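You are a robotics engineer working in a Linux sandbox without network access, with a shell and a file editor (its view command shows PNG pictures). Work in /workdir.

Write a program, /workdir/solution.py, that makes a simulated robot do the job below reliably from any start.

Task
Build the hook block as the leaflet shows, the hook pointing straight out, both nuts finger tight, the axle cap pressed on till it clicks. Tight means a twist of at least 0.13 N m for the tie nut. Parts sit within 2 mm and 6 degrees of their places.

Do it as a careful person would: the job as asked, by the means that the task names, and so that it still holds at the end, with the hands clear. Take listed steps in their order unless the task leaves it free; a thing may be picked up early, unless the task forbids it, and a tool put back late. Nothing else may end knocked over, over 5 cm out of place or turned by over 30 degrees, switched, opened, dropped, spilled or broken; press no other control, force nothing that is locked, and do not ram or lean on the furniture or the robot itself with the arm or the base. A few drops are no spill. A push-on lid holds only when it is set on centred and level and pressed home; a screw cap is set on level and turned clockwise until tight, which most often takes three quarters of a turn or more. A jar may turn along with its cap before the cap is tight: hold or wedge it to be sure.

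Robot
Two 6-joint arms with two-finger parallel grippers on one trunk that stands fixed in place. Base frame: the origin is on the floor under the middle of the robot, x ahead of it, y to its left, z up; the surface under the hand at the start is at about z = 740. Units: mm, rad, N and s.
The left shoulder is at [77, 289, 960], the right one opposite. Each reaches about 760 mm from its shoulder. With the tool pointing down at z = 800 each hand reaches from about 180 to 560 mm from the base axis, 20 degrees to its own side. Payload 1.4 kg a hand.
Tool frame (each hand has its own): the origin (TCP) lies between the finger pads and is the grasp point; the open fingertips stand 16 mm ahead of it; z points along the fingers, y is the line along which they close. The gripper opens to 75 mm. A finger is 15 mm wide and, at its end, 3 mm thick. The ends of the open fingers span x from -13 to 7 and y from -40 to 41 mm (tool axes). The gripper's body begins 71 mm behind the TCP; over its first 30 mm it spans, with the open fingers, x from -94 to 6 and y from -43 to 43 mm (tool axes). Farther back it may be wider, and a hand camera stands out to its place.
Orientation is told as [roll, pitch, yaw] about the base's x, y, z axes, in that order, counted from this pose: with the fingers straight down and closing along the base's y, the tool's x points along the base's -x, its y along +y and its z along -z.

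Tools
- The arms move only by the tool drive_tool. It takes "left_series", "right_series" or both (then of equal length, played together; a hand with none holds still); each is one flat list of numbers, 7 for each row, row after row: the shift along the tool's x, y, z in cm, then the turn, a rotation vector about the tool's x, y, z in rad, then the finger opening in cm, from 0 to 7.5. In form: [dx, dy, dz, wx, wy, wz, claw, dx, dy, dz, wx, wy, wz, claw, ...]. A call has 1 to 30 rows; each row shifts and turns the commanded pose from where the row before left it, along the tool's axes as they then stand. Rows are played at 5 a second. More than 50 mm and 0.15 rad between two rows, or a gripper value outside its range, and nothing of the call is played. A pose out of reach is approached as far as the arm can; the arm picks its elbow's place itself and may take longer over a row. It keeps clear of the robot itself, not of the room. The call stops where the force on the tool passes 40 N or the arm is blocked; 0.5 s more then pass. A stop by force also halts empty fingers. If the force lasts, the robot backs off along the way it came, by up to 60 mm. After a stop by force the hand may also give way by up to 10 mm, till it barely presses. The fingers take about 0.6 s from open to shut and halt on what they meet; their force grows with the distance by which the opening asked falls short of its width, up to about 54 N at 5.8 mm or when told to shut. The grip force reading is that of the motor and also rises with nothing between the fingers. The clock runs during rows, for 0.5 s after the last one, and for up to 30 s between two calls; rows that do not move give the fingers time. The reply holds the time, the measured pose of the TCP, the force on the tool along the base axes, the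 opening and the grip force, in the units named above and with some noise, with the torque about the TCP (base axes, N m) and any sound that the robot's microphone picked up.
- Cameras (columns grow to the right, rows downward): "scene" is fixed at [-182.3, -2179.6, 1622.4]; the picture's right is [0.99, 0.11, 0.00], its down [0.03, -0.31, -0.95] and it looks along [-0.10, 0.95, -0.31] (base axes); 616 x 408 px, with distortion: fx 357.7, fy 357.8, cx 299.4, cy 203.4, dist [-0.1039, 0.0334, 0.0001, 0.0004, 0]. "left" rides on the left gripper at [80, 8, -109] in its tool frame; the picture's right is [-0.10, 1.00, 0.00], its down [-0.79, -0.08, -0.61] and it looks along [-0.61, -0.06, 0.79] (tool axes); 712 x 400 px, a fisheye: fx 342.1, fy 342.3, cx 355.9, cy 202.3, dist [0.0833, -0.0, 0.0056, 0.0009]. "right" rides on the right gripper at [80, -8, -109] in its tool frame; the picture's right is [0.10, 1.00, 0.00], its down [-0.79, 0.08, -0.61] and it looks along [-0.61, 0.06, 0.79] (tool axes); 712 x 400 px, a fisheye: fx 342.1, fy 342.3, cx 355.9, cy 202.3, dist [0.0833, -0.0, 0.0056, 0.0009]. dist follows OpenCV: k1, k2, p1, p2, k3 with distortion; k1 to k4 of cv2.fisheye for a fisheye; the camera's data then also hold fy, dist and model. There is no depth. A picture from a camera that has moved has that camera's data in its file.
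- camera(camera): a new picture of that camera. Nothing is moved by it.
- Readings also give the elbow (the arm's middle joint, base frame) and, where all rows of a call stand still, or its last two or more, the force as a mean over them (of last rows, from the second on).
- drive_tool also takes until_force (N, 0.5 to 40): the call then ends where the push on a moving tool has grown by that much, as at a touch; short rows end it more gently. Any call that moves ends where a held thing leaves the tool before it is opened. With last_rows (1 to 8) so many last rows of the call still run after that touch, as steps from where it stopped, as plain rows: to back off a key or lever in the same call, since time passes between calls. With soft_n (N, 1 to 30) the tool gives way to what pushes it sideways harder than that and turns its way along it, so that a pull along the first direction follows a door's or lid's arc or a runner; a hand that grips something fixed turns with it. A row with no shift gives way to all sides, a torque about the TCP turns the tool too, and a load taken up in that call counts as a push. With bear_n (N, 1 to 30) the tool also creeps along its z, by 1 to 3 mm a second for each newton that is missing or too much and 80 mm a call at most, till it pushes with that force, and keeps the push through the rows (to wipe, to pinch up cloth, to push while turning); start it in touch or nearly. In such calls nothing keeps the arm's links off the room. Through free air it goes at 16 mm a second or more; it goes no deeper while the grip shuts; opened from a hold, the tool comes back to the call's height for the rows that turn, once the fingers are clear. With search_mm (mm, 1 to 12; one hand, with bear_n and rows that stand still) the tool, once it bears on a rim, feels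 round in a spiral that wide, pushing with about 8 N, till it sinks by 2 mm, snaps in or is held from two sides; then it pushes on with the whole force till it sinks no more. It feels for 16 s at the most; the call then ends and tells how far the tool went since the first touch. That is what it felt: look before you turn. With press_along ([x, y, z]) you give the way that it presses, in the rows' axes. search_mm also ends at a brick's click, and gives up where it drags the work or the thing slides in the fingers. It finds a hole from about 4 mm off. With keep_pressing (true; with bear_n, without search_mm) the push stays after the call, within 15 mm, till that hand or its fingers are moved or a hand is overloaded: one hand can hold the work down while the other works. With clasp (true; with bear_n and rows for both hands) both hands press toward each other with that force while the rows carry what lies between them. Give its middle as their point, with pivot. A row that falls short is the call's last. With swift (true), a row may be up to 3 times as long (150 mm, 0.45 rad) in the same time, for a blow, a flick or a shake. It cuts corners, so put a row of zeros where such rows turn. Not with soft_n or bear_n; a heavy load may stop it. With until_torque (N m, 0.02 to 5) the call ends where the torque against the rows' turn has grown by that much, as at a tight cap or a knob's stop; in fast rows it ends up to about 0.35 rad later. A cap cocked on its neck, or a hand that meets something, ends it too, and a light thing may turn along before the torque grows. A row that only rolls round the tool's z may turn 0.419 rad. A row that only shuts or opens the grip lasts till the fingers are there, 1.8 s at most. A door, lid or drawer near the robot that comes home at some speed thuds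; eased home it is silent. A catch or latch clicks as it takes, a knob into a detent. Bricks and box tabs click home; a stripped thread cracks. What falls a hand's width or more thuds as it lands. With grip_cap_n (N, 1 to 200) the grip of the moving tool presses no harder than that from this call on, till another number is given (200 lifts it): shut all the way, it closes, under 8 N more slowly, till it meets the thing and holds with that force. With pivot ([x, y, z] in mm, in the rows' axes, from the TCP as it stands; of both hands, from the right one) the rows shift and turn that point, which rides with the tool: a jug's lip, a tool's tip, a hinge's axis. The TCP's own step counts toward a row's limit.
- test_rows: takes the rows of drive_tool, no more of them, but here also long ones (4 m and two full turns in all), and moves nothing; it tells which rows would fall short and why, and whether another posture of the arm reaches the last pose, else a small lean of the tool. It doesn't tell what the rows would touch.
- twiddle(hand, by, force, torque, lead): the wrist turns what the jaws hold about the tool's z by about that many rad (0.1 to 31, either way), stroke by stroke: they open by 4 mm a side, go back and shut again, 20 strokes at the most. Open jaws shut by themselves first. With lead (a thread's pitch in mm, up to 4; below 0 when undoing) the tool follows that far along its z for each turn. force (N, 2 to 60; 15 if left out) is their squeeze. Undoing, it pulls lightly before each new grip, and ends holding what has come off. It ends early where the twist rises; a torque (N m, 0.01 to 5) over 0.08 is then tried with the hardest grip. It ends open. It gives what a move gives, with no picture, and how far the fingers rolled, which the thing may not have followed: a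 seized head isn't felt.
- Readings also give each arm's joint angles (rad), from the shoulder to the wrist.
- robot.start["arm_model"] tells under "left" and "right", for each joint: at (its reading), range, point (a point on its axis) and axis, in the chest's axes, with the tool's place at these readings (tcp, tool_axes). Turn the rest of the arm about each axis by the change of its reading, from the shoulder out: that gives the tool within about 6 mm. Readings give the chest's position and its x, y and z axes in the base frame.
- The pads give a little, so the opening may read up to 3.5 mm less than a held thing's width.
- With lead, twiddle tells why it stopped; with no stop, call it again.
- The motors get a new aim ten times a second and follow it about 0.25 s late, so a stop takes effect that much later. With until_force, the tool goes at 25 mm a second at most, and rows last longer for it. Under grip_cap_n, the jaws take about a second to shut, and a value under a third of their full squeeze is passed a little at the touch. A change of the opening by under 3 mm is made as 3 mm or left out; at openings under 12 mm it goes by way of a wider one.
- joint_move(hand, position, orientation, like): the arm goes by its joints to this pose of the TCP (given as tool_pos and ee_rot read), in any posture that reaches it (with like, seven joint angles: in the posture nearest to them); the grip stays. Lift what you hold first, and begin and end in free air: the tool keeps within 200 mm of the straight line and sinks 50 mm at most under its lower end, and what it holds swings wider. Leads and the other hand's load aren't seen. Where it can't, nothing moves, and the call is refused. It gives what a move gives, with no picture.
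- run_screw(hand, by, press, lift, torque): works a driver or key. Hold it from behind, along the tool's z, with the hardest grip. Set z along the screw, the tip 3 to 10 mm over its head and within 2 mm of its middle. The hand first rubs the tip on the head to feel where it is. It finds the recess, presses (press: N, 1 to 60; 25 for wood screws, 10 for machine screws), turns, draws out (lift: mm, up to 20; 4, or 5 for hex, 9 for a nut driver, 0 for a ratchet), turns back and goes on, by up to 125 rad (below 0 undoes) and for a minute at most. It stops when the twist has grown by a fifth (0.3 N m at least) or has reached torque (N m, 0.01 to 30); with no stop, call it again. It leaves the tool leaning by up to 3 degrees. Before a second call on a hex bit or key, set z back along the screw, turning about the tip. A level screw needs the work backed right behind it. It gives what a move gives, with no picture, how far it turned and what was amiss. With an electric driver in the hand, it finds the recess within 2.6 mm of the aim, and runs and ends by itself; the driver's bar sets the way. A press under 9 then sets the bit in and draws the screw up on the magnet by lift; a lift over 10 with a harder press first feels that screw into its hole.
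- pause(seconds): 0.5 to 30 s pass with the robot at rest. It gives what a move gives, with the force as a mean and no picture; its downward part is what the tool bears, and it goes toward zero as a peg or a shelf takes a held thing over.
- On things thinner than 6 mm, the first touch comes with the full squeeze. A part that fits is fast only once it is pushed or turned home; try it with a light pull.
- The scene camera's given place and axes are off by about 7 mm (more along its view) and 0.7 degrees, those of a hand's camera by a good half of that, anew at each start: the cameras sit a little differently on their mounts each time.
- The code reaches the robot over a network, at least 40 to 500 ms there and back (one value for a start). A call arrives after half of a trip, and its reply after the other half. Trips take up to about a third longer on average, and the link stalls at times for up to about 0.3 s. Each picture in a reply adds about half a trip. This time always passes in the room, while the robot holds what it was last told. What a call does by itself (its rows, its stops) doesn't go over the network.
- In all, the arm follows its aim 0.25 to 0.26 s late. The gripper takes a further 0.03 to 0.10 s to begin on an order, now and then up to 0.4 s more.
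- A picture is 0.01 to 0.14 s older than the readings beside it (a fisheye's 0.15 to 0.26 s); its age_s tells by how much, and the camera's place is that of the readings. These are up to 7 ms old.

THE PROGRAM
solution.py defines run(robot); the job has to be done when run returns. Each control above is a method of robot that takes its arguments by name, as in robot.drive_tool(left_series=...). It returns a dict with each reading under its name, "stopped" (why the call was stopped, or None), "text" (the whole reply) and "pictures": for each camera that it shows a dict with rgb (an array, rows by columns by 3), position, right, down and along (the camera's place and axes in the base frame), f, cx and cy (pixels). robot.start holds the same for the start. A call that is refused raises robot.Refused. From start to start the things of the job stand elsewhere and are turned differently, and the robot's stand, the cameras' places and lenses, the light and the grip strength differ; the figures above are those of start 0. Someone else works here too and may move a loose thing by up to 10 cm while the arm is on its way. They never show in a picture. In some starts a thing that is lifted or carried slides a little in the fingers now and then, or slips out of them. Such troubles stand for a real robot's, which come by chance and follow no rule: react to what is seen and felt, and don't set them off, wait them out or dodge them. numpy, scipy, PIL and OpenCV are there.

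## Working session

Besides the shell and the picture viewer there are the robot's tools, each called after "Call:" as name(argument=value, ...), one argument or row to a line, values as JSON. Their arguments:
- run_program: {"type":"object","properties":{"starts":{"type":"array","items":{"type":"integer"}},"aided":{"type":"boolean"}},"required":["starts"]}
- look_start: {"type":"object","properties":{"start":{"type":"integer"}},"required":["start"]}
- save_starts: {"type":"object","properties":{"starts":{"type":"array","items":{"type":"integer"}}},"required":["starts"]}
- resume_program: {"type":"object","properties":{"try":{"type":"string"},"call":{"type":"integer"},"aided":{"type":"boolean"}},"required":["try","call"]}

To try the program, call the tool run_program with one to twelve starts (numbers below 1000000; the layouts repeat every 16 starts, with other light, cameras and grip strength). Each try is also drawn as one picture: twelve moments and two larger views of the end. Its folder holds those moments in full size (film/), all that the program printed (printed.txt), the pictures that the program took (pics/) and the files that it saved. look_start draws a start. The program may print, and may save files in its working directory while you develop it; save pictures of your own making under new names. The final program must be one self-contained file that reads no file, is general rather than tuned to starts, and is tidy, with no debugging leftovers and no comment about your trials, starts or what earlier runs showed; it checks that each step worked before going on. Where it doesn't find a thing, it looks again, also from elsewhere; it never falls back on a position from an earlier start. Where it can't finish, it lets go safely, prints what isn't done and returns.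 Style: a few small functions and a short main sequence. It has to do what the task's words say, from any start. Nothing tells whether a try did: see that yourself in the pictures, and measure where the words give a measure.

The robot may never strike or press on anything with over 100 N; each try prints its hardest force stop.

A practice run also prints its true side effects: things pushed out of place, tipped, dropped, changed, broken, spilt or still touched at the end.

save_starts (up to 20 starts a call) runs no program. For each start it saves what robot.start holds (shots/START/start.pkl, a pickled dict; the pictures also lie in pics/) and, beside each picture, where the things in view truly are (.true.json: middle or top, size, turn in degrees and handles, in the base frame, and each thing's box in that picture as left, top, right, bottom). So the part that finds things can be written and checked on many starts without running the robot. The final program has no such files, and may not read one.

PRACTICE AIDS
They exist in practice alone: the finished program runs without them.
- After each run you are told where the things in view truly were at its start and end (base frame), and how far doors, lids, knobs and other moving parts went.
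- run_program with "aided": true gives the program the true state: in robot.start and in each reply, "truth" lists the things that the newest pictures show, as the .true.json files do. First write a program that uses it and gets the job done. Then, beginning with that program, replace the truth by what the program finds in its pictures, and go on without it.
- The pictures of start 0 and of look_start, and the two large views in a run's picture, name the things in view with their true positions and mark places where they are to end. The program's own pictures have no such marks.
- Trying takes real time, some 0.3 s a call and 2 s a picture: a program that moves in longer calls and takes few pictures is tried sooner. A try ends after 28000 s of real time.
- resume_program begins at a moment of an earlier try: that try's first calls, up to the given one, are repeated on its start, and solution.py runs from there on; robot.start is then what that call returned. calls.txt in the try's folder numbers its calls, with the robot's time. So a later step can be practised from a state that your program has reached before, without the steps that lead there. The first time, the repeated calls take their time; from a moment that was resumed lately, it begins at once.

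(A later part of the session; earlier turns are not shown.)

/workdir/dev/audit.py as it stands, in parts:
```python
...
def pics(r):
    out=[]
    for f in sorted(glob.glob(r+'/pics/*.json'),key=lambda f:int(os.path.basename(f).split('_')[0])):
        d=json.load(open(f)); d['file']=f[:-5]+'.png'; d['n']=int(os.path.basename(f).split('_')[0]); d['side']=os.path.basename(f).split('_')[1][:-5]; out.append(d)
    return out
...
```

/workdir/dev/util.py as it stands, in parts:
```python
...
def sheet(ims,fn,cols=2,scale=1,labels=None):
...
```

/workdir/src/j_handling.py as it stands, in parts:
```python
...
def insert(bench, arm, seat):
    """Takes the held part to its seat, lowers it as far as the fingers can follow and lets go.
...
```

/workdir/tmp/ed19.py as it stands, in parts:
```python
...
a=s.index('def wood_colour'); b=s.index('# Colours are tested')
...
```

```bash
cd /workdir && sh dev/final.sh && cp solution.py tmp/final_073.py && cp -r src tmp/src_073 && sed -n 1,75p src/j_handling.py && sed -n 15,140p src/h_plan.py
```

```text
 1768 11431 85194 solution.py
0
# ---------------------------------------------------------------- handling

def locate(bench, arm, part, search):
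    """Corrects a part's pose from a close look, unless something hides it."""
    doubt = spread(max(.015, part.look.wobble / 2), .1, 5, 2.5)
    seen = match(arm.look(), part, doubt, bench.solids(), search, .65)
    if part.kind is CROSSHEAD:
        over = match(seen.view, dataclasses.replace(seen, T=seen.T @ HOOK_OVER), doubt, bench.solids(), 6, .65)
        if over.score > max(SURE, seen.score + .03):
            bench.loose.append(over)
            raise Trouble('the crosshead lies the other way up')
    if seen.score > .25:
        part.T = seen.T
    elif in_sight(seen.view, part, bench.block()):
        bench.doubt(part)
        raise Trouble(f'the {part.kind.name} is no longer in its place')


def reach_for(bench, arm, move):
    """Brings the open fingers round a part. Returns whether they stand on what it lies on."""
    arm.opening = OPEN
    arm.travel(raised(move.part.T @ move.reach, HOVER))
    locate(bench, arm, move.part, 16)
    arm.go(raised(move.part.T @ move.reach, 26), 2)
    locate(bench, arm, move.part, 6)
    arm.opening, tool = arm.span + move.part.kind.spare, move.part.T @ move.reach
    arm.go(raised(tool, 22))
    below = carry(raised(tool, -5), [(x, side * (arm.span / 2 + 2), TIP) for x in (-6, 4) for side in (1, -1)])
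    standing = min(distance_to(solid, below).min() for solid in [TABLE, *bench.solids()]) < 0
    if standing:
        arm.drive([arm.as_read(raised(tool, 3))], 6, until_force=18)
        arm.press(3)
    else:
        arm.drive([arm.as_read(tool)], 6)
    return standing


def measure(bench, arm, flush):
    """Measures how a part lies in the fingers, whose tips may be flush with its foot. Returns whether it is seen."""
    doubt = spread(.025, .04, 2.2, .35 if flush else 1.3)
    T, arm.match, _ = arm.look().fit(arm.kind.outline, arm.load(), doubt, bench.block(), 10)
    if arm.match > .25:
        arm.held = arm.taken = inv(arm.tool()) @ T
    return arm.match > .25


def take(bench, move):
    """Grips a part, measures how it lies in the fingers and lifts it. One that the block hides is lifted first."""
    arm, part, kind = bench.use(move.arm), move.part, move.part.kind
    arm.span, arm.grip = kind.widths[move.grip], kind.grips[move.grip]
    bench.loose.remove(part)
    standing = reach_for(bench, arm, move)
    tool = part.T @ move.reach
    if norm(gap(arm.tool(), tool)[3:]) < 8:
        arm.jaws(0, kind.force)
    arm.kind = kind
    if not arm.holds():
        let_go(arm)
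        raise Trouble(f'the fingers missed the {kind.name}')
    offset = gap(arm.tool(), tool)[3:]
    flush = standing and part.T[2, 2] > .995 and part.T[2, 3] < 8 and min(0, part.T[2, 3]) - 4 < offset[2] < 4
    arm.held = arm.taken = pose(offset * (1, 1, not flush) @ tool[:3, :3] * (1, 0, 1)) @ inv(arm.grip)
    if measure(bench, arm, flush):
        arm.lift(30)
    elif 0 < arm.match < .12:
        let_go(arm)
        bench.doubt(part)
        raise Trouble(f'what the fingers took is no {kind.name}')
    else:
        arm.rise()
        measure(bench, arm, flush)
    if not arm.holds():
        raise Trouble(f'the {kind.name} left the fingers')


                        for layer in layers for k in (0, 1)])
    body = itertools.product(range(-94, 7, 10), range(-45, 46, 10), [-55])
    back = [(x, y, z) for x, z in ((-94, -100), (-130, -130), (-130, -200)) for y in (-45, 0, 45)]
    camera = [(x, y, z) for x, z in ((60, -92), (73, -94), (86, -98), (94, -112), (102, -126), (102, -145))
              for y in range(-26, 27, 13)]
    return np.vstack([(finger + (0, opening / 2, 0)) * (1, side, 1) for opening in openings for side in (1, -1)]
                     + [*body, *back, *camera])


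def crowding(tools, openings, solids):
    """A cost for how near the hand is to the solids at each tool pose. Low ones may be touched as a last resort."""
    cost = np.zeros(len(tools))
    for solid in solids:
        touching = 15 if 0 < solid[0][2, 3] + solid[4] < 17 else np.inf
        close = np.flatnonzero(distance_to(solid, tools[:, :3, 3]) < 150)
        for near in np.array_split(close, len(close) // 200 + 1):
            points = hand_points(openings) @ tools[near, :3, :3].swapaxes(1, 2) + tools[near, None, :3, 3] + (0, 0, 3)
            room = distance_to(solid, points).min(1)
            cost[near] += np.where(room < 1.5, touching * np.maximum(1, 4 - room), 2 * np.exp(-room / 4))
    return cost


def blindness(arm, tools, solids):
    """A cost for the tool poses on the way to which the camera would not see past the solids or the robot's base."""
    solids = [*solids, (arm.base @ BEAM[0], *BEAM[1:])]
    sight = np.linspace(tools @ (0, 0, TIP - 5, 1), raised(tools, 40) @ CAMERA, 20)[3:, ..., :3]
    return 4 * np.any([distance_to(solid, sight).min(0) < 6 for solid in solids], axis=0)


def strain(arm, tools):
    """A cost for how awkward each tool pose, and one above it, is for the arm; endless out of reach."""
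    poses = np.array([tools, raised(tools, 35)])
    q, reached = arm.solve(poses)
    spare = np.minimum(q - arm.range[:, 0], arm.range[:, 1] - q)
    cost = (np.exp(-spare / .1).sum(-1) + np.exp((.9 - q[..., 2]) / .2) + np.exp((q[..., 2] - 2.6) / .08)).mean(0)
    for point, nearest in (WRIST, 265), (CAMERA, 178):
        cost += np.exp((nearest - (inv(arm.base) @ tools @ point)[:, 0]) / 15)
    cost += sum(10 * np.exp(-norm(q[0] - bad, axis=1) / .4) for bad in arm.failed)
    reached = reached.all(0)
    for frames in *(inv(arm.base) @ poses[:, reached]), *arm.chain(q[:, reached])[0]:
        cost[reached] += crowding(frames, (OPEN,), [BEAM])
    return np.where(reached, cost + 5 * (1 + tools[:, 2, 2]) + 5 * abs(tools[:, 2, 1]), np.inf)


def rate(arm, kind, poses, solids, held=False):
    """The cost of holding a part at each of these poses with each of its grips, or as it is held now."""
    grips, widths = (inv(arm.held)[None], [arm.span]) if held else (kind.grips, kind.widths)
    tools = poses.reshape(-1, 1, 4, 4) @ grips
    near = norm(tools[..., :3, 3] - carry(arm.base, arm.points[1]), axis=2) < 800
    cost = np.where(near & (tools[..., 2, 2] < -.4) & (abs(tools[..., 2, 1]) < .6), 0., np.inf)
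    if np.isfinite(cost).any():
        cost[cost == 0] = strain(arm, tools[cost == 0])
    for k, width in enumerate(widths):
        possible = np.isfinite(cost[:, k])
        if possible.any():
            cost[possible, k] += crowding(tools[possible, k], (width - 2, width + kind.spare), [TABLE, *solids])
    return cost.reshape(poses.shape[:-2] + (-1,))


@dataclasses.dataclass
class Seat:
    """A part's place in the block, and the height at which it enters its shaft or hole."""
    kind: Kind
    y: float
    z: float
    mouth: float

    def pose(self):
        return pose((0, self.y, self.z))

    def holds(self, part):
        """Whether a part sits as deep and as level as it should; nuts and the cap are only set on."""
        slack = 3 if self.kind in (NUT, CAP) else 1
        return part.T[2, 3] < self.z + 1.7 * slack and norm(part.T[:2, 2]) < .06 * slack

    def releases(self):
        """The poses at which the part can be let go, and a cost for how far it then slides."""
        heights = np.unique(np.maximum(self.mouth - np.array([7, 15, 28, 42, 70]), self.z))
        poses = np.concatenate([raised(self.pose(), z - self.z) @ self.kind.alike for z in heights])
        return poses, (poses[:, 2, 3] - self.z) / 25


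@dataclasses.dataclass
class Move:
    """An arm takes a part, with its tool at part.T @ reach, and carries it by a grip to a goal."""
    cost: float
    arm: Arm
    part: Part
    reach: np.ndarray
    grip: int
    goal: np.ndarray
    seats: bool


def free_places(bench, kind, middle):
    """Poses in which a part can be set down on the table, the nearest to a point first, each with its like poses."""
    grid = np.mgrid[-160:180:40, -340:350:40, 0:1].reshape(3, -1).T
    grid = grid[norm(grid[:, :2] - middle[:2], axis=1).argsort()]
    turns = np.concatenate([kind.turned(way)[::2] for way in kind.stands])
    poses = (np.array([pose(place) for place in grid])[:, None] @ turns).reshape(-1, 4, 4)
    points = np.vstack([carry(T, rectangle(x, y, 0, z, ANY, 12)[:, :3]) for T, x, y, _, top in kind.bodies for z in (0, top)])
    points = (points @ poses[:, :3, :3].swapaxes(1, 2) + poses[:, None, :3, 3]) * (1, 1, 0)
    room = np.min([distance_to(solid, points + (0, 0, solid[0][2, 3])).min(1) for solid in bench.solids()], axis=0)
    inland = View.sample(bench.inland, (points - GROUND[0, 0])[..., 1::-1] / CELL).min(1)
    return poses[(room > 12) & (inland > 20)][:min(18 * len(turns), 3000 // len(kind.alike)), None] @ kind.alike


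def relays(bench, kind, puts):
    """Free places, and for each arm the cost of setting a part down there with each grip and going on from there."""
    places = free_places(bench, kind, carry(bench.arms[0].base, (380, 0, 0)))
    rates = {arm: rate(arm, kind, places, bench.solids()) for arm in bench.arms}
    carrying = {arm: puts[arm].min(0) for arm in bench.arms}
    for _ in range(3):
        onward = RELAY + np.min([(rates[arm].min(1) + carrying[arm]).min(1) for arm in bench.arms], axis=0)
        costs = {arm: (rates[arm] + onward[:, None, None]).reshape(-1, len(kind.grips)) for arm in bench.arms}
        carrying = {arm: np.minimum(carrying[arm], costs[arm].min(0)) for arm in bench.arms}
    return places.reshape(-1, 4, 4), costs


def plan(bench, seat):
    """The best next move towards filling a seat: straight there, or to a free place for a better grip."""
    kind, (goals, slides) = seat.kind, seat.releases()
    unsure = np.where(kind.exact, 70 * (1 + kind.grips[:, 2, 2]) ** 2, np.inf)
    puts = {arm: rate(arm, kind, goals, bench.solids(kind)) + slides[:, None] + unsure for arm in bench.arms}
    parts = [part for part in bench.loose if part.kind is kind and part.score > SURE * bool(bench.known(kind))]
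    askew = (norm(kind.holds[:, :2, 2], axis=1, keepdims=True) / .15) ** 3
```

```bash
cd /workdir && grep -n "def drive" -A32 src/*.py | cut -d- -f2- | head -60; grep -n "def press" -A16 src/*.py | head -60; grep -n "def note\|def call\|def read" -A16 src/*.py | head -50
```

```text
src/d_arm.py:135:    def drive(self, goals, pace=32, rest=2, **options):
136-        """Drives through these poses, given as they would be read. Returns whether it stopped early."""
137-        rows, at = [], self.reading
138-        for goal in goals:
139-            shift, turn = (inv(at) @ goal)[:3, 3], rotvec(inv(at) @ goal)
140-            count = int(max(norm(shift), norm(turn) * 280) / pace) + 1
141-            rows += [[*(shift @ pose(turn=turn * k / count)[:3, :3] / count / 10), *(turn / count)] for k in range(count)]
142-            at = goal
143-        rows += [[0] * 6] * rest
144-        for first in range(0, len(rows), 30):
145-            series = [float(value) for row in rows[first:first + 30] for value in (*row, self.opening / 10)]
146-            self.take(self.robot.drive_tool(**{self.side + '_series': series}, **options))
147-            if self.reply['stopped'] or 'out of reach' in self.reply['text']:
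148-                return True
149-        return False
150-
151-    def as_read(self, T):
152-        return self.chain(self.solve(T)[0])[0]
153-
154-    def go(self, T, within=.6):
155-        """Goes to a true pose. Each approach ends downwards, so the joints' friction acts as in a further descent."""
156-        goal = self.as_read(T)
157-        for share in 1, .8, .5, .5:
158-            aim = nudged(self.reading, share * gap(self.reading, goal))
159-            if self.drive([raised(aim, 6), aim], 10):
160-                raise Trouble('the arm was stopped')
161-            if norm(gap(self.reading, goal) * (100, 100, 100, 1, 1, .5)) < within:
162-                break
163-
164-    def shift(self, by, pace=8, **options):
165-        """Shifts the tool from where it was last sent."""
166-        return self.drive([self.as_read(pose(by) @ self.tool())], pace, **options)
167-
src/d_arm.py:193:    def press(self, force, rest=6, **options):
src/d_arm.py-194-        """Creeps straight down till it bears on something with this force."""
src/d_arm.py-195-        return self.drive([], rest=rest, bear_n=force, press_along=(-self.tool()[2, :3]).tolist(), **options)
src/d_arm.py-196-
src/d_arm.py-197-    def holds(self):
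src/d_arm.py-198-        return self.kind is not None and -5 < self.width - self.span < 4
src/d_arm.py-199-
src/d_arm.py-200-    def load(self):
src/d_arm.py-201-        """The pose of the part in the fingers."""
src/d_arm.py-202-        return self.tool() @ self.held
src/d_arm.py-203-
src/d_arm.py-204-    def gauge(self, level):
src/d_arm.py-205-        """Corrects the held part's distance from the camera, knowing that it rests on this level."""
src/d_arm.py-206-        T = self.load()
src/d_arm.py-207-        sight = unit(T[:3, 3] - (self.tool() @ self.mount)[:3, 3])
src/d_arm.py-208-        shift = sight * sight[2] / (sight[2] ** 2 + .08) * np.clip(level - T[2, 3], -6, 6)
src/d_arm.py-209-        self.held = self.taken = inv(self.tool()) @ pose(shift) @ T
```

Call:
run_program(
  starts=[312,313,314,315,316,317,318,319,320,321,322,323],
)

```text
start 312: the program ran to its end; ended at 1514 s after 696 calls; force stops 0; side effects: none; picture: runs/074_start312/film.png
truly, at the start (base frame, mm): sheave washer middle [290.0, 183.0, 741.0], turned 15.0 degrees; sheave bush middle [734.0, 141.0, 748.0], turned 32.0 degrees; rope sheave middle [447.0, 253.0, 748.0], turned 98.0 degrees; sheave washer middle [443.0, 176.0, 741.0], turned 179.0 degrees; sheave bush middle [293.0, -5.0, 748.0], turned -176.0 degrees; rope sheave middle [336.0, 298.0, 748.0], turned 0.0 degrees; sheave washer middle [606.0, 181.0, 741.0], turned -118.0 degrees; spacer tube middle [331.0, 131.0, 761.0], turned 30.0 degrees; spacer tube middle [622.0, -21.0, 761.0], turned -142.0 degrees; crosshead with hook middle [333.0, -199.0, 760.0], turned 103.0 degrees; drilled cheek middle [553.0, -411.0, 760.0], turned -109.0 degrees; tie nut middle [322.0, -48.0, 746.0],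 turned 89.0 degrees; tie nut middle [376.0, -48.0, 746.0], turned -15.0 degrees; axle cap middle [499.0, -245.0, 746.0], turned -84.0 degrees; long washer rest middle [550.0, 190.0, 748.0], turned -90.0 degrees; studded cheek middle [465.0, -79.0, 786.0], turned -90.0 degrees
truly, at the end (base frame, mm): rope sheave middle [466.0, -55.0, 786.0], turned 39.0 degrees; rope sheave middle [465.0, -55.0, 767.0], turned 132.0 degrees; sheave washer middle [465.0, -55.0, 795.0], turned -149.0 degrees; spacer tube middle [465.0, -109.0, 777.0], turned 15.0 degrees; spacer tube middle [466.0, -1.0, 777.0], turned 173.0 degrees; crosshead with hook middle [463.0, -187.0, 777.0], turned -90.0 degrees; drilled cheek middle [466.0, -78.0, 802.0], turned -90.0 degrees; tie nut middle [465.0, -109.0, 812.0], turned -165.0 degrees; tie nut middle [465.0, -1.0, 812.0], turned 12.0 degrees; axle cap middle [465.0, -55.0, 813.0], turned -101.0 degrees; hook rest middle [450.0, -340.0, 748.0], turned -90.0 degrees; cheek rest middle [553.0, -411.0, 748.0], turned -109.0 degrees
The hook block is built.

start 313: the program ran to its end; ended at 1263 s after 640 calls; force stops 0; side effects: none; picture: runs/074_start313/film.png
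truly, at the start (base frame, mm): sheave washer middle [411.0, 282.0, 741.0], turned 149.0 degrees; sheave bush middle [498.0, 0.0, 748.0], turned 170.0 degrees; rope sheave middle [414.0, 117.0, 748.0], turned -3.0 degrees; sheave washer middle [308.0, -30.0, 741.0], turned -65.0 degrees; sheave bush middle [528.0, -130.0, 748.0], turned 126.0 degrees; rope sheave middle [353.0, 233.0, 748.0], turned -94.0 degrees; sheave washer middle [318.0, 300.0, 741.0], turned 141.0 degrees; spacer tube middle [404.0, 2.0, 761.0], turned 121.0 degrees; spacer tube middle [290.0, -156.0, 761.0], turned -23.0 degrees; crosshead with hook middle [283.0, -555.0, 759.0], turned -104.0 degrees; drilled cheek middle [540.0, -405.0, 760.0], turned -90.0 degrees; tie nut middle [276.0, -310.0, 746.0], turned -35.0 degrees; tie nut middle [471.0, -319.0, 746.0], turned -124.0 degrees; axle cap middle [310.0, -102.0, 746.0], turned 162.0 degrees; studded cheek middle [415.0, -129.0, 786.0], turned -90.0 degrees; long washer rest middle [500.0, 140.0, 748.0], turned -90.0 degrees
truly, at the end (base frame, mm): rope sheave middle [415.0, -105.0, 767.0], turned -4.0 degrees; rope sheave middle [415.0, -105.0, 786.0], turned 135.0 degrees; sheave washer middle [415.0, -105.0, 795.0], turned 5.0 degrees; spacer tube middle [416.0, -159.0, 777.0], turned 77.0 degrees; spacer tube middle [416.0, -51.0, 777.0], turned 22.0 degrees; crosshead with hook middle [415.0, -238.0, 777.0], turned -90.0 degrees; drilled cheek middle [415.0, -129.0, 802.0], turned -90.0 degrees; tie nut middle [415.0, -51.0, 812.0], turned -108.0 degrees; tie nut middle [415.0, -159.0, 812.0], turned -105.0 degrees; axle cap middle [415.0, -105.0, 813.0], turned 178.0 degrees; hook rest middle [400.0, -390.0, 748.0],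 turned -90.0 degrees; cheek rest middle [540.0, -405.0, 748.0], turned -90.0 degrees
The hook block is built.

start 314: the program ran to its end; ended at 1404 s after 684 calls; force stops 0; side effects: none; picture: runs/074_start314/film.png
truly, at the start (base frame, mm): sheave washer middle [279.0, 228.0, 741.0], turned 1.0 degrees; sheave bush middle [497.0, -32.0, 748.0], turned 50.0 degrees; rope sheave middle [325.0, 189.0, 748.0], turned -102.0 degrees; sheave washer middle [289.0, -66.0, 741.0], turned -151.0 degrees; sheave bush middle [267.0, 281.0, 748.0], turned 117.0 degrees; rope sheave middle [567.0, 207.0, 748.0], turned 46.0 degrees; sheave washer middle [532.0, 207.0, 757.0], turned -47.0 degrees; spacer tube middle [231.0, -127.0, 761.0], turned 173.0 degrees; spacer tube middle [480.0, 35.0, 761.0], turned -86.0 degrees; crosshead with hook middle [307.0, -362.0, 777.0], turned 103.0 degrees; drilled cheek middle [444.0, -374.0, 760.0], turned -81.0 degrees; tie nut middle [460.0, -205.0, 746.0], turned -150.0 degrees; tie nut middle [224.0, -201.0, 746.0], turned 154.0 degrees; axle cap middle [277.0, -141.0, 746.0], turned 7.0 degrees; studded cheek middle [365.0, -79.0, 786.0], turned -90.0 degrees; hook rest middle [326.0, -352.0, 748.0], turned -100.0 degrees
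truly, at the end (base frame, mm): rope sheave middle [365.0, -55.0, 767.0], turned 31.0 degrees; rope sheave middle [365.0, -55.0, 786.0], turned -2.0 degrees; crosshead with hook middle [364.0, -188.0, 777.0], turned -90.0 degrees; drilled cheek middle [365.0, -79.0, 802.0], turned -90.0 degrees; tie nut middle [365.0, -109.0, 812.0], turned -165.0 degrees; tie nut middle [364.0, -1.0, 812.0], turned 135.0 degrees; axle cap middle [365.0, -55.0, 813.0], turned 23.0 degrees; hook rest middle [324.0, -350.0, 748.0], turned -103.0 degrees; cheek rest middle [444.0, -374.0, 748.0], turned -81.0 degrees; long washer rest middle [450.0, 190.0, 748.0], turned -90.0 degrees
The hook block is built.

start 315: the program ran to its end; ended at 1550 s after 678 calls; force stops 0; side effects: none; picture: runs/074_start315/film.png
truly, at the start (base frame, mm): sheave washer middle [273.0, 17.0, 741.0], turned -90.0 degrees; sheave bush middle [271.0, -37.0, 748.0], turned 175.0 degrees; rope sheave middle [329.0, 57.0, 748.0], turned -69.0 degrees; sheave washer middle [374.0, 24.0, 750.0], turned -68.0 degrees; sheave bush middle [444.0, 262.0, 748.0], turned 116.0 degrees; rope sheave middle [280.0, 191.0, 748.0], turned -160.0 degrees; sheave washer middle [554.0, -73.0, 741.0], turned -57.0 degrees; spacer tube middle [647.0, 55.0, 761.0], turned -26.0 degrees; spacer tube middle [516.0, -252.0, 761.0], turned -65.0 degrees; crosshead with hook middle [275.0, -137.0, 759.0], turned 105.0 degrees; drilled cheek middle [535.0, -404.0, 760.0], turned -73.0 degrees; tie nut middle [325.0, -415.0, 746.0], turned 135.0 degrees; tie nut middle [243.0, -428.0, 746.0], turned 151.0 degrees; axle cap middle [298.0, -309.0, 746.0], turned 161.0 degrees; studded cheek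 middle [415.0, -129.0, 786.0], turned -90.0 degrees; hook rest middle [400.0, -390.0, 748.0], turned -90.0 degrees
truly, at the end (base frame, mm): rope sheave middle [415.0, -105.0, 767.0], turned -121.0 degrees; sheave washer middle [415.0, -105.0, 795.0], turned -135.0 degrees; rope sheave middle [415.0, -104.0, 786.0], turned -40.0 degrees; spacer tube middle [415.0, -51.0, 777.0], turned -86.0 degrees; spacer tube middle [415.0, -159.0, 777.0], turned 115.0 degrees; crosshead with hook middle [414.0, -238.0, 777.0], turned -89.0 degrees; drilled cheek middle [415.0, -129.0, 802.0], turned -90.0 degrees; tie nut middle [415.0, -159.0, 812.0], turned 134.0 degrees; tie nut middle [415.0, -51.0, 812.0], turned 134.0 degrees; axle cap middle [415.0, -105.0, 813.0], turned -45.0 degrees; hook rest middle [400.0, -390.0, 748.0], turned -90.0 degrees; cheek rest middle [535.0, -404.0, 748.0], turned -73.0 degrees; studded cheek middle [415.0, -129.0, 786.0], turned -90.0 degrees
The hook block is built.

start 316: the program ran to its end; ended at 1414 s after 699 calls; force stops 0; side effects: none; picture: runs/074_start316/film.png
truly, at the start (base frame, mm): sheave washer middle [557.0, 95.0, 741.0], turned 170.0 degrees; sheave bush middle [289.0, -121.0, 748.0], turned -60.0 degrees; rope sheave middle [334.0, 153.0, 748.0], turned -140.0 degrees; sheave washer middle [485.0, -47.0, 746.0], turned -134.0 degrees; sheave bush middle [238.0, 293.0, 748.0], turned 102.0 degrees; rope sheave middle [342.0, 306.0, 748.0], turned -71.0 degrees; sheave washer middle [348.0, 55.0, 741.0], turned 166.0 degrees; spacer tube middle [262.0, -334.0, 761.0], turned -162.0 degrees; spacer tube middle [510.0, -104.0, 761.0], turned -149.0 degrees; crosshead with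 hook middle [402.0, -380.0, 764.0], turned -7.0 degrees; drilled cheek middle [559.0, -399.0, 760.0], turned -101.0 degrees; tie nut middle [263.0, -466.0, 746.0], turned -9.0 degrees; tie nut middle [279.0, -208.0, 746.0], turned 30.0 degrees; axle cap middle [616.0, -248.0, 746.0], turned -73.0 degrees; hook rest middle [400.0, -340.0, 748.0], turned -90.0 degrees; studded cheek middle [415.0, -79.0, 786.0], turned -90.0 degrees
truly, at the end (base frame, mm): sheave washer middle [415.0, -55.0, 795.0], turned 136.0 degrees; rope sheave middle [415.0, -55.0, 767.0], turned 39.0 degrees; rope sheave middle [414.0, -55.0, 786.0], turned 82.0 degrees; spacer tube middle [415.0, -1.0, 777.0], turned -177.0 degrees; spacer tube middle [414.0, -109.0, 777.0], turned -164.0 degrees; crosshead with hook middle [413.0, -188.0, 777.0], turned -90.0 degrees; drilled cheek middle [415.0, -79.0, 802.0], turned -90.0 degrees; tie nut middle [415.0, -109.0, 812.0], turned -105.0 degrees; tie nut middle [414.0, -1.0, 812.0], turned -106.0 degrees; axle cap middle [415.0, -55.0, 813.0], turned 4.0 degrees; hook rest middle [402.0, -340.0, 748.0], turned -88.0 degrees; cheek rest middle [559.0, -399.0, 748.0], turned -101.0 degrees; long washer rest middle [500.0, 190.0, 748.0], turned -90.0 degrees
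The hook block is built.

start 317: the program ran to its end; ended at 1717 s after 754 calls; force stops 0; side effects: none; picture: runs/074_start317/film.png
truly, at the start (base frame, mm): sheave washer middle [553.0, 406.0, 741.0], turned 179.0 degrees; sheave bush middle [498.0, 373.0, 748.0], turned -154.0 degrees; rope sheave middle [393.0, 155.0, 748.0], turned -91.0 degrees; sheave washer middle [368.0, 158.0, 757.0], turned -130.0 degrees; sheave bush middle [419.0, 390.0, 748.0], turned 128.0 degrees; rope sheave middle [322.0, 333.0, 748.0], turned 57.0 degrees; sheave washer middle [584.0, -154.0, 741.0], turned 121.0 degrees; spacer tube middle [565.0, 53.0, 761.0], turned 105.0 degrees; spacer tube middle [358.0, 14.0, 761.0], turned 157.0 degrees; crosshead with hook middle [412.0, -426.0, 759.0], turned 98.0 degrees; drilled cheek middle [590.0, -336.0, 760.0], turned -74.0 degrees; tie nut middle [335.0, -465.0, 746.0], turned -70.0 degrees; tie nut middle [294.0, -47.0, 746.0], turned -77.0 degrees; axle cap middle [310.0, -152.0, 746.0], turned 104.0 degrees; studded cheek middle [465.0, -29.0, 786.0], turned -90.0 degrees; hook rest middle [450.0, -290.0, 748.0], turned -90.0 degrees
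truly, at the end (base frame, mm): rope sheave middle [466.0, -5.0, 767.0], turned -136.0 degrees; rope sheave middle [465.0, -5.0, 786.0], turned -142.0 degrees; spacer tube middle [465.0, 49.0, 777.0], turned 60.0 degrees; spacer tube middle [465.0, -59.0, 777.0], turned -25.0 degrees; crosshead with hook middle [464.0, -138.0, 777.0], turned -90.0 degrees; drilled cheek middle [465.0, -29.0, 802.0], turned -90.0 degrees; tie nut middle [465.0, -59.0, 812.0], turned 73.0 degrees; tie nut middle [465.0, 49.0, 812.0], turned -2.0 degrees; axle cap middle [465.0, -5.0, 813.0], turned 133.0 degrees; hook rest middle [450.0, -290.0, 748.0], turned -90.0 degrees; cheek rest middle [590.0, -336.0, 748.0], turned -74.0 degrees
The hook block is built.

start 318: the program ran to its end; ended at 2078 s after 1013 calls; force stops 0; side effects: none; picture: runs/074_start318/film.png
truly, at the start (base frame, mm): sheave washer middle [365.0, 242.0, 757.0], turned 72.0 degrees; sheave bush middle [636.0, 106.0, 748.0], turned 165.0 degrees; rope sheave middle [598.0, -117.0, 748.0], turned -85.0 degrees; sheave washer middle [635.0, -23.0, 741.0], turned -88.0 degrees; sheave bush middle [363.0, -42.0, 748.0], turned 155.0 degrees; rope sheave middle [371.0, 257.0, 748.0], turned -60.0 degrees; sheave washer middle [452.0, 233.0, 741.0], turned -173.0 degrees; spacer tube middle [305.0, -377.0, 761.0], turned -120.0 degrees; spacer tube middle [289.0, -181.0, 761.0], turned 97.0 degrees; crosshead with hook middle [402.0, -256.0, 759.0], turned 166.0 degrees; drilled cheek middle [590.0, -310.0, 760.0], turned -95.0 degrees; tie nut middle [417.0, -430.0, 746.0], turned -41.0 degrees; tie nut middle [319.0, -89.0, 746.0], turned -112.0 degrees; axle cap middle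 [367.0, -129.0, 746.0], turned 100.0 degrees; studded cheek middle [465.0, -79.0, 786.0], turned -90.0 degrees; long washer rest middle [550.0, 190.0, 748.0], turned -90.0 degrees
truly, at the end (base frame, mm): 
Stopped: the drilled cheek could not be put in its place. Not done: drilled cheek, nut, nut, axle cap, hook straight out

start 319: the program ran to its end; ended at 1867 s after 885 calls; force stops 0; side effects: none; picture: runs/074_start319/film.png
truly, at the start (base frame, mm): sheave washer middle [354.0, 241.0, 741.0], turned 121.0 degrees; sheave bush middle [489.0, -262.0, 748.0], turned 100.0 degrees; rope sheave middle [302.0, 7.0, 748.0], turned -68.0 degrees; sheave washer middle [503.0, -190.0, 741.0], turned 16.0 degrees; sheave bush middle [190.0, 78.0, 748.0], turned -47.0 degrees; rope sheave middle [593.0, 113.0, 748.0], turned -158.0 degrees; sheave washer middle [409.0, 165.0, 745.0], turned 8.0 degrees; spacer tube middle [460.0, -346.0, 761.0], turned -95.0 degrees; spacer tube middle [230.0, -141.0, 761.0], turned 13.0 degrees; crosshead with hook middle [287.0, -581.0, 759.0], turned -150.0 degrees; drilled cheek middle [430.0, -519.0, 760.0], turned -89.0 degrees; tie nut middle [214.0, -227.0, 746.0], turned 64.0 degrees; tie nut middle [410.0, -388.0, 746.0], turned -162.0 degrees; axle cap middle [218.0, -354.0, 746.0], turned 73.0 degrees; long washer rest middle [437.0, 54.0, 748.0], turned -95.0 degrees; studded cheek middle [365.0, -179.0, 786.0], turned -90.0 degrees
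truly, at the end (base frame, mm): rope sheave middle [365.0, -155.0, 767.0], turned 57.0 degrees; rope sheave middle [365.0, -155.0, 786.0], turned 156.0 degrees; spacer tube middle [365.0, -209.0, 777.0], turned -80.0 degrees; crosshead with hook middle [364.0, -288.0, 777.0], turned -90.0 degrees; drilled cheek middle [365.0, -179.0, 802.0], turned -90.0 degrees; tie nut middle [365.0, -101.0, 812.0], turned 15.0 degrees; tie nut middle [365.0, -209.0, 812.0], turned 76.0 degrees; axle cap middle [365.0, -155.0, 813.0], turned -164.0 degrees; hook rest middle [350.0, -440.0, 748.0], turned -90.0 degrees; cheek rest middle [430.0, -519.0, 748.0], turned -89.0 degrees; studded cheek middle [365.0, -179.0, 786.0], turned -90.0 degrees
The hook block is built.

start 320: the program ran to its end; ended at 1564 s after 664 calls; force stops 0; side effects: none; picture: runs/074_start320/film.png
truly, at the start (base frame, mm): sheave washer middle [367.0, 284.0, 741.0], turned -46.0 degrees; sheave bush middle [322.0, 18.0, 748.0], turned -3.0 degrees; rope sheave middle [382.0, 99.0, 748.0], turned -84.0 degrees; sheave washer middle [284.0, 250.0, 757.0], turned -105.0 degrees; sheave bush middle [534.0, 301.0, 748.0], turned 163.0 degrees; rope sheave middle [266.0, 238.0, 748.0], turned 80.0 degrees; sheave washer middle [428.0, 65.0, 750.0], turned -133.0 degrees; spacer tube middle [233.0, 24.0, 761.0], turned -116.0 degrees; spacer tube middle [325.0, -241.0, 761.0], turned -165.0 degrees; crosshead with hook middle [547.0, -262.0, 759.0], turned -85.0 degrees; drilled cheek middle [531.0, -440.0, 760.0], turned -64.0 degrees; tie nut middle [289.0, -305.0, 746.0], turned 132.0 degrees; tie nut middle [356.0, -558.0, 746.0], turned -174.0 degrees; axle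 cap middle [319.0, -137.0, 746.0], turned -132.0 degrees; long washer rest middle [500.0, 140.0, 748.0], turned -90.0 degrees; studded cheek middle [415.0, -129.0, 786.0], turned -90.0 degrees
truly, at the end (base frame, mm): sheave washer middle [414.0, -105.0, 795.0], turned -1.0 degrees; rope sheave middle [415.0, -105.0, 767.0], turned -114.0 degrees; rope sheave middle [414.0, -105.0, 786.0], turned -161.0 degrees; spacer tube middle [415.0, -51.0, 777.0], turned -140.0 degrees; spacer tube middle [415.0, -159.0, 777.0], turned -80.0 degrees; crosshead with hook middle [414.0, -238.0, 777.0], turned -90.0 degrees; drilled cheek middle [415.0, -129.0, 802.0], turned -90.0 degrees; tie nut middle [414.0, -51.0, 812.0], turned 15.0 degrees; tie nut middle [415.0, -159.0, 812.0], turned 75.0 degrees; axle cap middle [415.0, -105.0, 813.0], turned -116.0 degrees; hook rest middle [400.0, -390.0, 748.0], turned -90.0 degrees; cheek rest middle [531.0, -440.0, 748.0], turned -64.0 degrees; studded cheek middle [415.0, -129.0, 786.0], turned -90.0 degrees
The hook block is built.

start 321: the program ran to its end; ended at 1565 s after 733 calls; force stops 0; side effects: none; picture: runs/074_start321/film.png
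truly, at the start (base frame, mm): sheave washer middle [255.0, 136.0, 741.0], turned -10.0 degrees; sheave bush middle [194.0, 50.0, 748.0], turned -8.0 degrees; rope sheave middle [553.0, 241.0, 748.0], turned 135.0 degrees; sheave washer middle [518.0, 375.0, 741.0], turned 115.0 degrees; sheave bush middle [499.0, 91.0, 748.0], turned -110.0 degrees; rope sheave middle [318.0, 276.0, 748.0], turned -62.0 degrees; sheave washer middle [420.0, 139.0, 753.0], turned 96.0 degrees; spacer tube middle [363.0, -197.0, 761.0], turned -89.0 degrees; spacer tube middle [471.0, 13.0, 761.0], turned 60.0 degrees; crosshead with hook middle [273.0, -302.0, 777.0], turned -66.0 degrees; drilled cheek middle [459.0, -293.0, 760.0], turned -109.0 degrees; tie nut middle [190.0, -401.0, 746.0], turned 155.0 degrees; tie nut middle [254.0, 82.0, 746.0], turned 3.0 degrees; axle cap middle [445.0, -129.0, 746.0], turned -114.0 degrees; studded cheek middle [365.0, -29.0, 786.0], turned -90.0 degrees; hook rest middle [261.0, -273.0, 748.0], turned -66.0 degrees
truly, at the end (base frame, mm): rope sheave middle [365.0, -5.0, 786.0], turned 103.0 degrees; rope sheave middle [366.0, -5.0, 767.0], turned 58.0 degrees; spacer tube middle [365.0, -59.0, 777.0], turned -148.0 degrees; crosshead with hook middle [364.0, -138.0, 777.0], turned -89.0 degrees; drilled cheek middle [365.0, -29.0, 802.0], turned -90.0 degrees; tie nut middle [365.0, 49.0, 812.0], turned 75.0 degrees; tie nut middle [365.0, -59.0, 812.0], turned 14.0 degrees; axle cap middle [365.0, -5.0, 813.0], turned 7.0 degrees; hook rest middle [261.0, -273.0, 748.0], turned -66.0 degrees; long washer rest middle [428.0, 239.0, 748.0], turned -84.0 degrees; cheek rest middle [459.0, -293.0, 748.0], turned -109.0 degrees
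The hook block is built.

start 322: the program ran to its end; ended at 1274 s after 628 calls; force stops 0; side effects: none; picture: runs/074_start322/film.png
truly, at the start (base frame, mm): sheave washer middle [397.0, 289.0, 741.0], turned -97.0 degrees; sheave bush middle [247.0, 158.0, 748.0], turned 153.0 degrees; rope sheave middle [294.0, 43.0, 748.0], turned -47.0 degrees; sheave washer middle [609.0, 194.0, 741.0], turned 177.0 degrees; sheave bush middle [333.0, -154.0, 748.0], turned 177.0 degrees; rope sheave middle [338.0, 249.0, 748.0], turned 159.0 degrees; sheave washer middle [547.0, -22.0, 741.0], turned -25.0 degrees; spacer tube middle [281.0, -105.0, 761.0], turned 40.0 degrees; spacer tube middle [318.0, -57.0, 761.0], turned 155.0 degrees; crosshead with hook middle [544.0, -175.0, 759.0], turned -50.0 degrees; drilled cheek middle [546.0, -446.0, 760.0], turned -71.0 degrees; tie nut middle [248.0, -345.0, 746.0], turned -163.0 degrees; tie nut middle [290.0, -287.0, 746.0], turned -96.0 degrees; axle cap middle [316.0, -213.0, 746.0], turned -38.0 degrees; studded cheek middle [415.0, -129.0, 786.0], turned -90.0 degrees; hook rest middle [400.0, -390.0, 748.0], turned -90.0 degrees
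truly, at the end (base frame, mm): rope sheave middle [415.0, -105.0, 767.0], turned -88.0 degrees; sheave washer middle [414.0, -105.0, 795.0], turned 132.0 degrees; rope sheave middle [415.0, -105.0, 786.0], turned -61.0 degrees; spacer tube middle [415.0, -51.0, 777.0], turned 55.0 degrees; spacer tube middle [415.0, -159.0, 777.0], turned 169.0 degrees; crosshead with hook middle [413.0, -238.0, 777.0], turned -90.0 degrees; drilled cheek middle [415.0, -129.0, 802.0], turned -90.0 degrees; tie nut middle [414.0, -51.0, 812.0], turned 134.0 degrees; tie nut middle [415.0, -159.0, 812.0], turned -166.0 degrees; axle cap middle [415.0, -105.0, 813.0], turned -22.0 degrees; hook rest middle [400.0, -390.0, 748.0], turned -90.0 degrees; cheek rest middle [546.0, -446.0, 748.0], turned -71.0 degrees; studded cheek middle [415.0, -129.0, 786.0], turned -90.0 degrees
The hook block is built.

start 323: the program ran to its end; ended at 1756 s after 819 calls; force stops 0; side effects: none; picture: runs/074_start323/film.png
truly, at the start (base frame, mm): sheave washer middle [375.0, 250.0, 741.0], turned 113.0 degrees; sheave bush middle [413.0, -143.0, 748.0], turned 0.0 degrees; rope sheave middle [444.0, 117.0, 748.0], turned 72.0 degrees; sheave washer middle [432.0, 229.0, 741.0], turned 125.0 degrees; sheave bush middle [402.0, -24.0, 748.0], turned -58.0 degrees; rope sheave middle [470.0, 366.0, 748.0], turned -122.0 degrees; sheave washer middle [499.0, 129.0, 750.0], turned -2.0 degrees; spacer tube middle [624.0, -149.0, 761.0], turned -52.0 degrees; spacer tube middle [690.0, -96.0, 761.0], turned -98.0 degrees; crosshead with hook middle [398.0, -485.0, 759.0], turned 82.0 degrees; drilled cheek middle [634.0, -401.0, 760.0], turned -105.0 degrees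; tie nut middle [597.0, -228.0, 746.0], turned -108.0 degrees; tie nut middle [418.0, -207.0, 746.0], turned 70.0 degrees; axle cap middle [415.0, -354.0, 746.0], turned -51.0 degrees; studded cheek middle [515.0, -79.0, 786.0], turned -90.0 degrees; hook rest middle [500.0, -340.0, 748.0], turned -90.0 degrees
truly, at the end (base frame, mm): rope sheave middle [515.0, -55.0, 767.0], turned 58.0 degrees; rope sheave middle [516.0, -55.0, 786.0], turned -163.0 degrees; spacer tube middle [515.0, 0.0, 777.0], turned -36.0 degrees; crosshead with hook middle [514.0, -188.0, 777.0], turned -90.0 degrees; drilled cheek middle [516.0, -79.0, 802.0], turned -90.0 degrees; tie nut middle [516.0, -1.0, 812.0], turned -108.0 degrees; tie nut middle [515.0, -109.0, 812.0], turned 76.0 degrees; axle cap middle [515.0, -55.0, 813.0], turned -37.0 degrees; hook rest middle [500.0, -340.0, 748.0], turned -90.0 degrees
The hook block is built.
```

```bash
cd /workdir && python3 dev/audit.py 074; cat runs/074_start318/printed.txt; cat dev/audit.py; cat tmp/d21.py; cat dev/stack.py
```

```text
runs/074_start312 172 
runs/074_start313 161 
runs/074_start314 185 362r 364r 366r 368r 372r 376l 378l 380l 386l
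runs/074_start315 169 62r 64r 67r 74r
runs/074_start316 174 97r 99r 102r 108r
runs/074_start317 185 
runs/074_start318 374 562r 564r 566r 572r 574r 577r 579r 585r 587r 589r 591r 597r 599r 601r 603r 610r 613l 615l 617l 623l 677l 679l 681l 687l 690r 692r 694r 697r 701r 754r 756r 758r 760r 764r 767r 769r 771r 773r 777r 780l 782l 784l 790l 844l 846l 848l 854l 857r 859r 861r 863r 867r 920r 922r 924r 931r 934l 936l 938l 944l 997l 999l 1001l 1007l 1010r 1012r 1014r 1020r
runs/074_start319 250 205r 207r 209r 216r 219l 222l 224l 230l 590r 593r 595r 601r 604l 606l 608l 614l 628r 630r 632r 638r 651r 653r 655r 661r 677r 679r 681r 687r 701r 703r 705r 711r 726r 728r 730r 736r 739l 741l 743l 749l
runs/074_start320 172 94r 97r 99r 106r
runs/074_start321 181 222r 224r 226r 233r
runs/074_start322 161 
runs/074_start323 208 251l 253l 255l 262l 285l 287l 289l 295l
Stopped: the drilled cheek could not be put in its place. Not done: drilled cheek, nut, nut, axle cap, hook straight out
# audit.py NNN : from the saved pictures of clean runs: look-round tours and the checks of each axle step
import sys,glob,json,os,numpy as np,cv2
sys.path.insert(0,'/workdir/dev')
from util import sheet
JIG={0:(415,-129),1:(365,-29),2:(415,-129),3:(515,-79),8:(465,-79),9:(415,-129),10:(365,-79),11:(415,-129),12:(415,-79),13:(465,-29),14:(465,-79),15:(365,-179)}
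def pics(r):
    out=[]
    for f in sorted(glob.glob(r+'/pics/*.json'),key=lambda f:int(os.path.basename(f).split('_')[0])):
        d=json.load(open(f)); d['file']=f[:-5]+'.png'; d['n']=int(os.path.basename(f).split('_')[0]); d['side']=os.path.basename(f).split('_')[1][:-5]; out.append(d)
    return out
if __name__=='__main__':
  for r in sorted(glob.glob(f'runs/{sys.argv[1]}_start*')):
    P=[d for d in pics(r) if d['side']!='scene' and d['n']>0]
    print(r,len(P),' '.join('%d%s'%(d['n'],d['side'][0]) for d in P[18:] if d['position'][2]>1000 and d['position'][2]>1035))
import sys; sys.path.insert(0,'/workdir/dev')
from audit import *
ev=[a.split(':') for a in sys.argv[2:]]
ims=[];labs=[]
for s,n in ev:
    P=[d for d in pics('runs/%s_start%s'%(sys.argv[1],s)) if d['n']<int(n) and d['side']!='scene'][-6:]
    for d in P:
        ims.append(cv2.resize(cv2.imread(d['file'])[:,:,::-1],(320,180))); labs.append('%s #%d %s'%(s,d['n'],d['side'][0]))
sheet(ims,'tmp/a.png',6,labels=labs)
# stack.py NNN [first last]: crops of the axle from each check picture, one row per try
import sys; sys.path.insert(0,'/workdir/dev')
from audit import *
JIG.update({k:None for k in (4,5,6,7)})
rows=[]
R=sorted(glob.glob(f'runs/{sys.argv[1]}_start*'))
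for r in R:
    s=int(r.split('start')[1]); j=JIG[s%16]
    if j is None:
        j=[t for t in json.load(open(glob.glob(f'shots/{s%16}/pics/*scene*.true.json')[0])) if False] if False else None
        import re
        L=[l for l in open('tmp/truth_all.txt') if 'studded cheek' in l][s%16]; j=eval(re.search(r'\[.*?\]',L)[0])[:2]
    at=np.array([j[0],j[1]+24,790.]); row=[]
    for d in pics(r):
        if d['side']=='scene' or d['n']<42: continue
        p=np.array(d['position'])
        if not(955<p[2]<1000 and abs(p[1]-at[1])<32 and d['right'][1]>.97 or 955<p[2]<1000 and abs(p[1]-at[1])<32 and d['right'][1]<-.97): continue
        v=np.array([d['right'],d['down'],d['along']])@(at-p); a=np.arctan2(np.hypot(*v[:2]),v[2])
        u=(np.array([d['cx'],d['cy']])+d['f']*v[:2]/np.hypot(*v[:2])*a*(1+.0833*a*a)).round().astype(int)
        im=cv2.copyMakeBorder(cv2.imread(d['file'])[...,::-1],80,80,80,80,0)[u[1]+20:u[1]+140,u[0]+20:u[0]+140]
        if im.shape[:2]==(120,120): row.append(im.copy())
    row=(row+[np.zeros((120,120,3),'u1')]*13)[:13]
    cv2.putText(row[0],str(s),(2,14),0,.5,(255,0,255),1); rows.append(np.hstack(row))
cv2.imwrite('tmp/a.png',np.vstack(rows)[...,::-1])
```

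View /workdir/runs/074_start318/film.png

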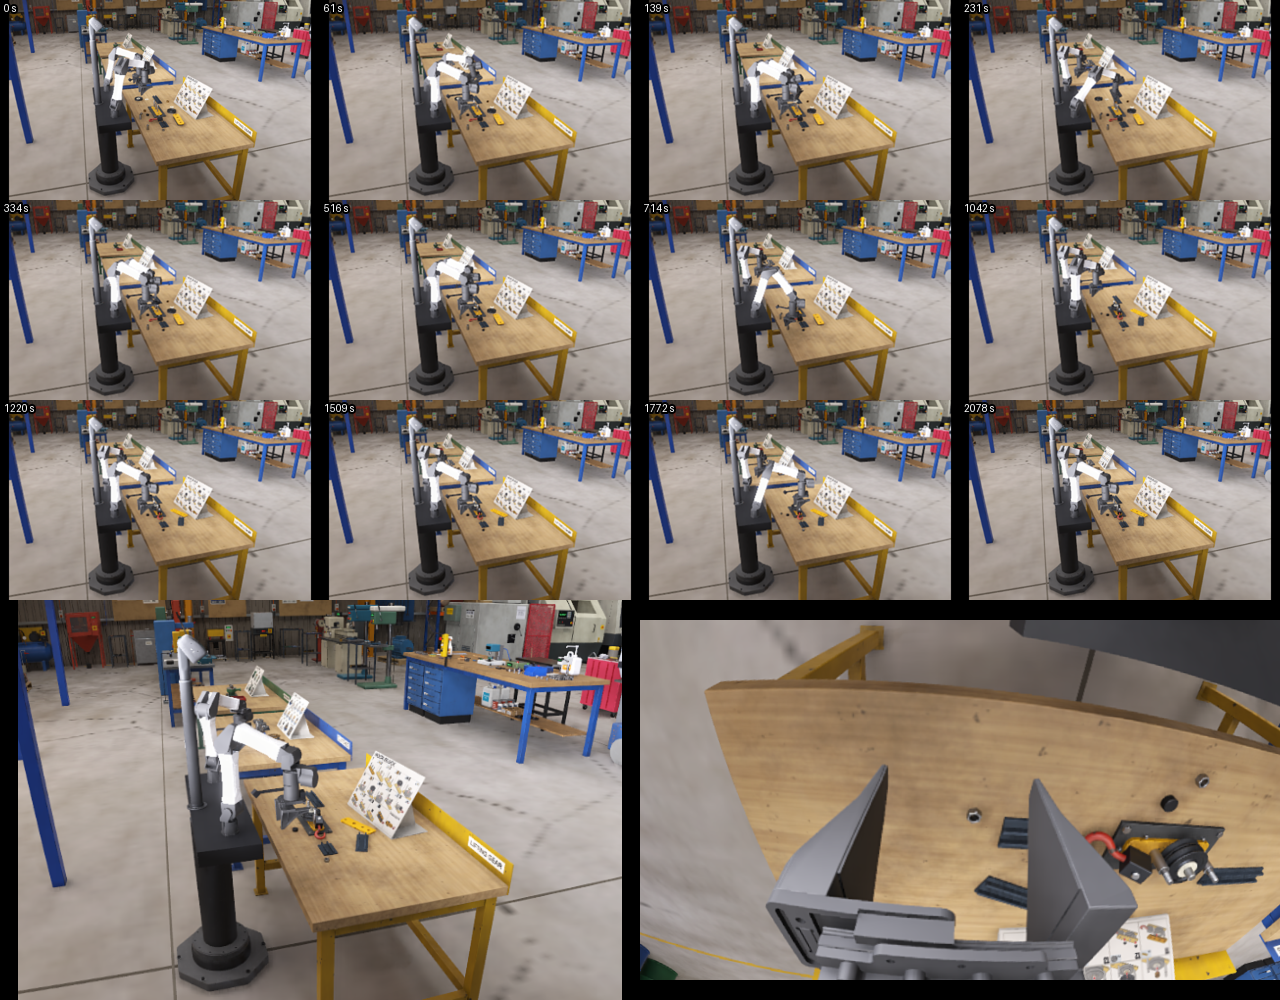

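```bash
cd /workdir && python3 - <<'P'
import sys; sys.path.insert(0,'/workdir/dev')
from audit import *
P=[d for d in pics('runs/074_start318') if 535<=d['n']<=680 and d['side']!='scene']
print([(d['n'],d['side'][0],np.round(d['position']).tolist()) for d in P])
ims=[cv2.resize(cv2.imread(d['file'])[:,:,::-1],(320,180)) for d in P]
labs=['#%d %s'%(d['n'],d['side'][0]) for d in P]
sheet(ims[:36],'tmp/a.png',6,labels=labs[:36])
sheet(ims[36:],'tmp/b.png',6,labels=labs[36:])
P
sed -n 520,570p runs/074_start318/calls.txt | cut -c1-170
```

```text
[(537, 'r', [352.0, -399.0, 902.0]), (540, 'r', [356.0, -401.0, 872.0]), (548, 'r', [355.0, -402.0, 845.0]), (551, 'r', [488.0, -249.0, 944.0]), (556, 'r', [361.0, -87.0, 975.0]), (558, 'r', [396.0, -159.0, 974.0]), (560, 'r', [385.0, -8.0, 977.0]), (562, 'r', [151.0, -423.0, 1058.0]), (564, 'r', [150.0, -115.0, 1063.0]), (566, 'r', [255.0, -14.0, 1063.0]), (568, 'r', [358.0, -77.0, 1029.0]), (570, 'r', [379.0, -374.0, 1034.0]), (572, 'r', [287.0, -406.0, 1057.0]), (574, 'r', [149.0, -422.0, 1059.0]), (577, 'r', [156.0, -114.0, 1064.0]), (579, 'r', [249.0, -14.0, 1059.0]), (581, 'r', [361.0, -78.0, 1033.0]), (583, 'r', [378.0, -372.0, 1028.0]), (585, 'r', [288.0, -405.0, 1058.0]), (587, 'r', [149.0, -423.0, 1064.0]), (589, 'r', [154.0, -116.0, 1061.0]), (591, 'r', [253.0, -14.0, 1061.0]), (593, 'r', [358.0, -76.0, 1032.0]), (595, 'r', [381.0, -373.0, 1031.0]), (597, 'r', [287.0, -405.0, 1061.0]), (599, 'r', [148.0, -424.0, 1061.0]), (601, 'r', [154.0, -111.0, 1059.0]), (603, 'r', [253.0, -16.0, 1058.0]), (606, 'r', [358.0, -78.0, 1034.0]), (608, 'r', [383.0, -374.0, 1032.0]), (610, 'r', [287.0, -403.0, 1057.0]), (613, 'l', [100.0, 421.0, 1058.0]), (615, 'l', [144.0, 110.0, 1060.0]), (617, 'l', [260.0, 16.0, 1065.0]), (619, 'l', [357.0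, 99.0, 1034.0]), (621, 'l', [324.0, 404.0, 1031.0]), (623, 'l', [228.0, 426.0, 1056.0]), (625, 'l', [154.0, 349.0, 1000.0]), (627, 'l', [161.0, 44.0, 1007.0]), (629, 'l', [298.0, -67.0, 1005.0]), (631, 'l', [391.0, 15.0, 975.0]), (633, 'l', [356.0, 316.0, 972.0]), (636, 'l', [248.0, 350.0, 999.0]), (639, 'r', [182.0, -483.0, 1002.0]), (641, 'r', [191.0, -168.0, 999.0]), (643, 'r', [306.0, -50.0, 1000.0]), (645, 'r', [415.0, -154.0, 973.0]), (647, 'r', [423.0, -452.0, 968.0]), (649, 'r', [322.0, -461.0, 997.0]), (651, 'r', [172.0, -361.0, 1000.0]), (653, 'r', [181.0, -50.0, 998.0]), (655, 'r', [302.0, 79.0, 1001.0]), (657, 'r', [402.0, 13.0, 973.0]), (659, 'r', [415.0, -289.0, 973.0]), (661, 'r', [311.0, -342.0, 998.0]), (665, 'l', [166.0, 475.0, 998.0]), (667, 'l', [178.0, 171.0, 999.0]), (669, 'l', [320.0, 56.0, 1002.0]), (671, 'l', [406.0, 186.0, 970.0]), (673, 'l', [369.0, 482.0, 969.0]), (675, 'l', [270.0, 475.0, 996.0]), (677, 'l', [103.0, 421.0, 1057.0]), (679, 'l', [142.0, 111.0, 1065.0])]
520 1022.6 s camera
521 1026.6 s drive_tool
522 1026.8 s camera
523 1029.2 s drive_tool
524 1029.3 s camera
525 1037.1 s drive_tool
526 1037.3 s camera
527 1041.6 s drive_tool
528 1041.8 s camera
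529 1044.6 s drive_tool
530 1044.8 s camera
531 1047.3 s drive_tool
532 1047.5 s camera
533 1051.6 s drive_tool
534 1051.7 s camera
535 1054.1 s drive_tool
536 1054.3 s camera
537 1062.9 s drive_tool
538 1063.0 s camera
539 1067.3 s drive_tool
540 1067.5 s camera
541 1070.3 s drive_tool
542 1070.5 s camera
543 1073.1 s drive_tool
544 1073.2 s camera
545 1077.3 s drive_tool
546 1077.4 s camera
547 1079.8 s drive_tool
548 1080.0 s camera
549 1088.6 s drive_tool
550 1088.8 s camera
551 1093.0 s drive_tool
552 1093.2 s camera
553 1096.0 s drive_tool
554 1096.2 s camera
555 1098.8 s drive_tool
556 1098.9 s camera
557 1102.9 s drive_tool
558 1103.1 s camera
559 1105.7 s drive_tool
560 1105.9 s camera
561 1113.5 s drive_tool
562 1115.5 s drive_tool
563 1115.6 s camera
564 1119.9 s drive_tool
565 1120.1 s camera
566 1122.9 s drive_tool
567 1123.0 s camera
568 1125.6 s drive_tool
569 1125.8 s camera
570 1129.8 s drive_tool
```

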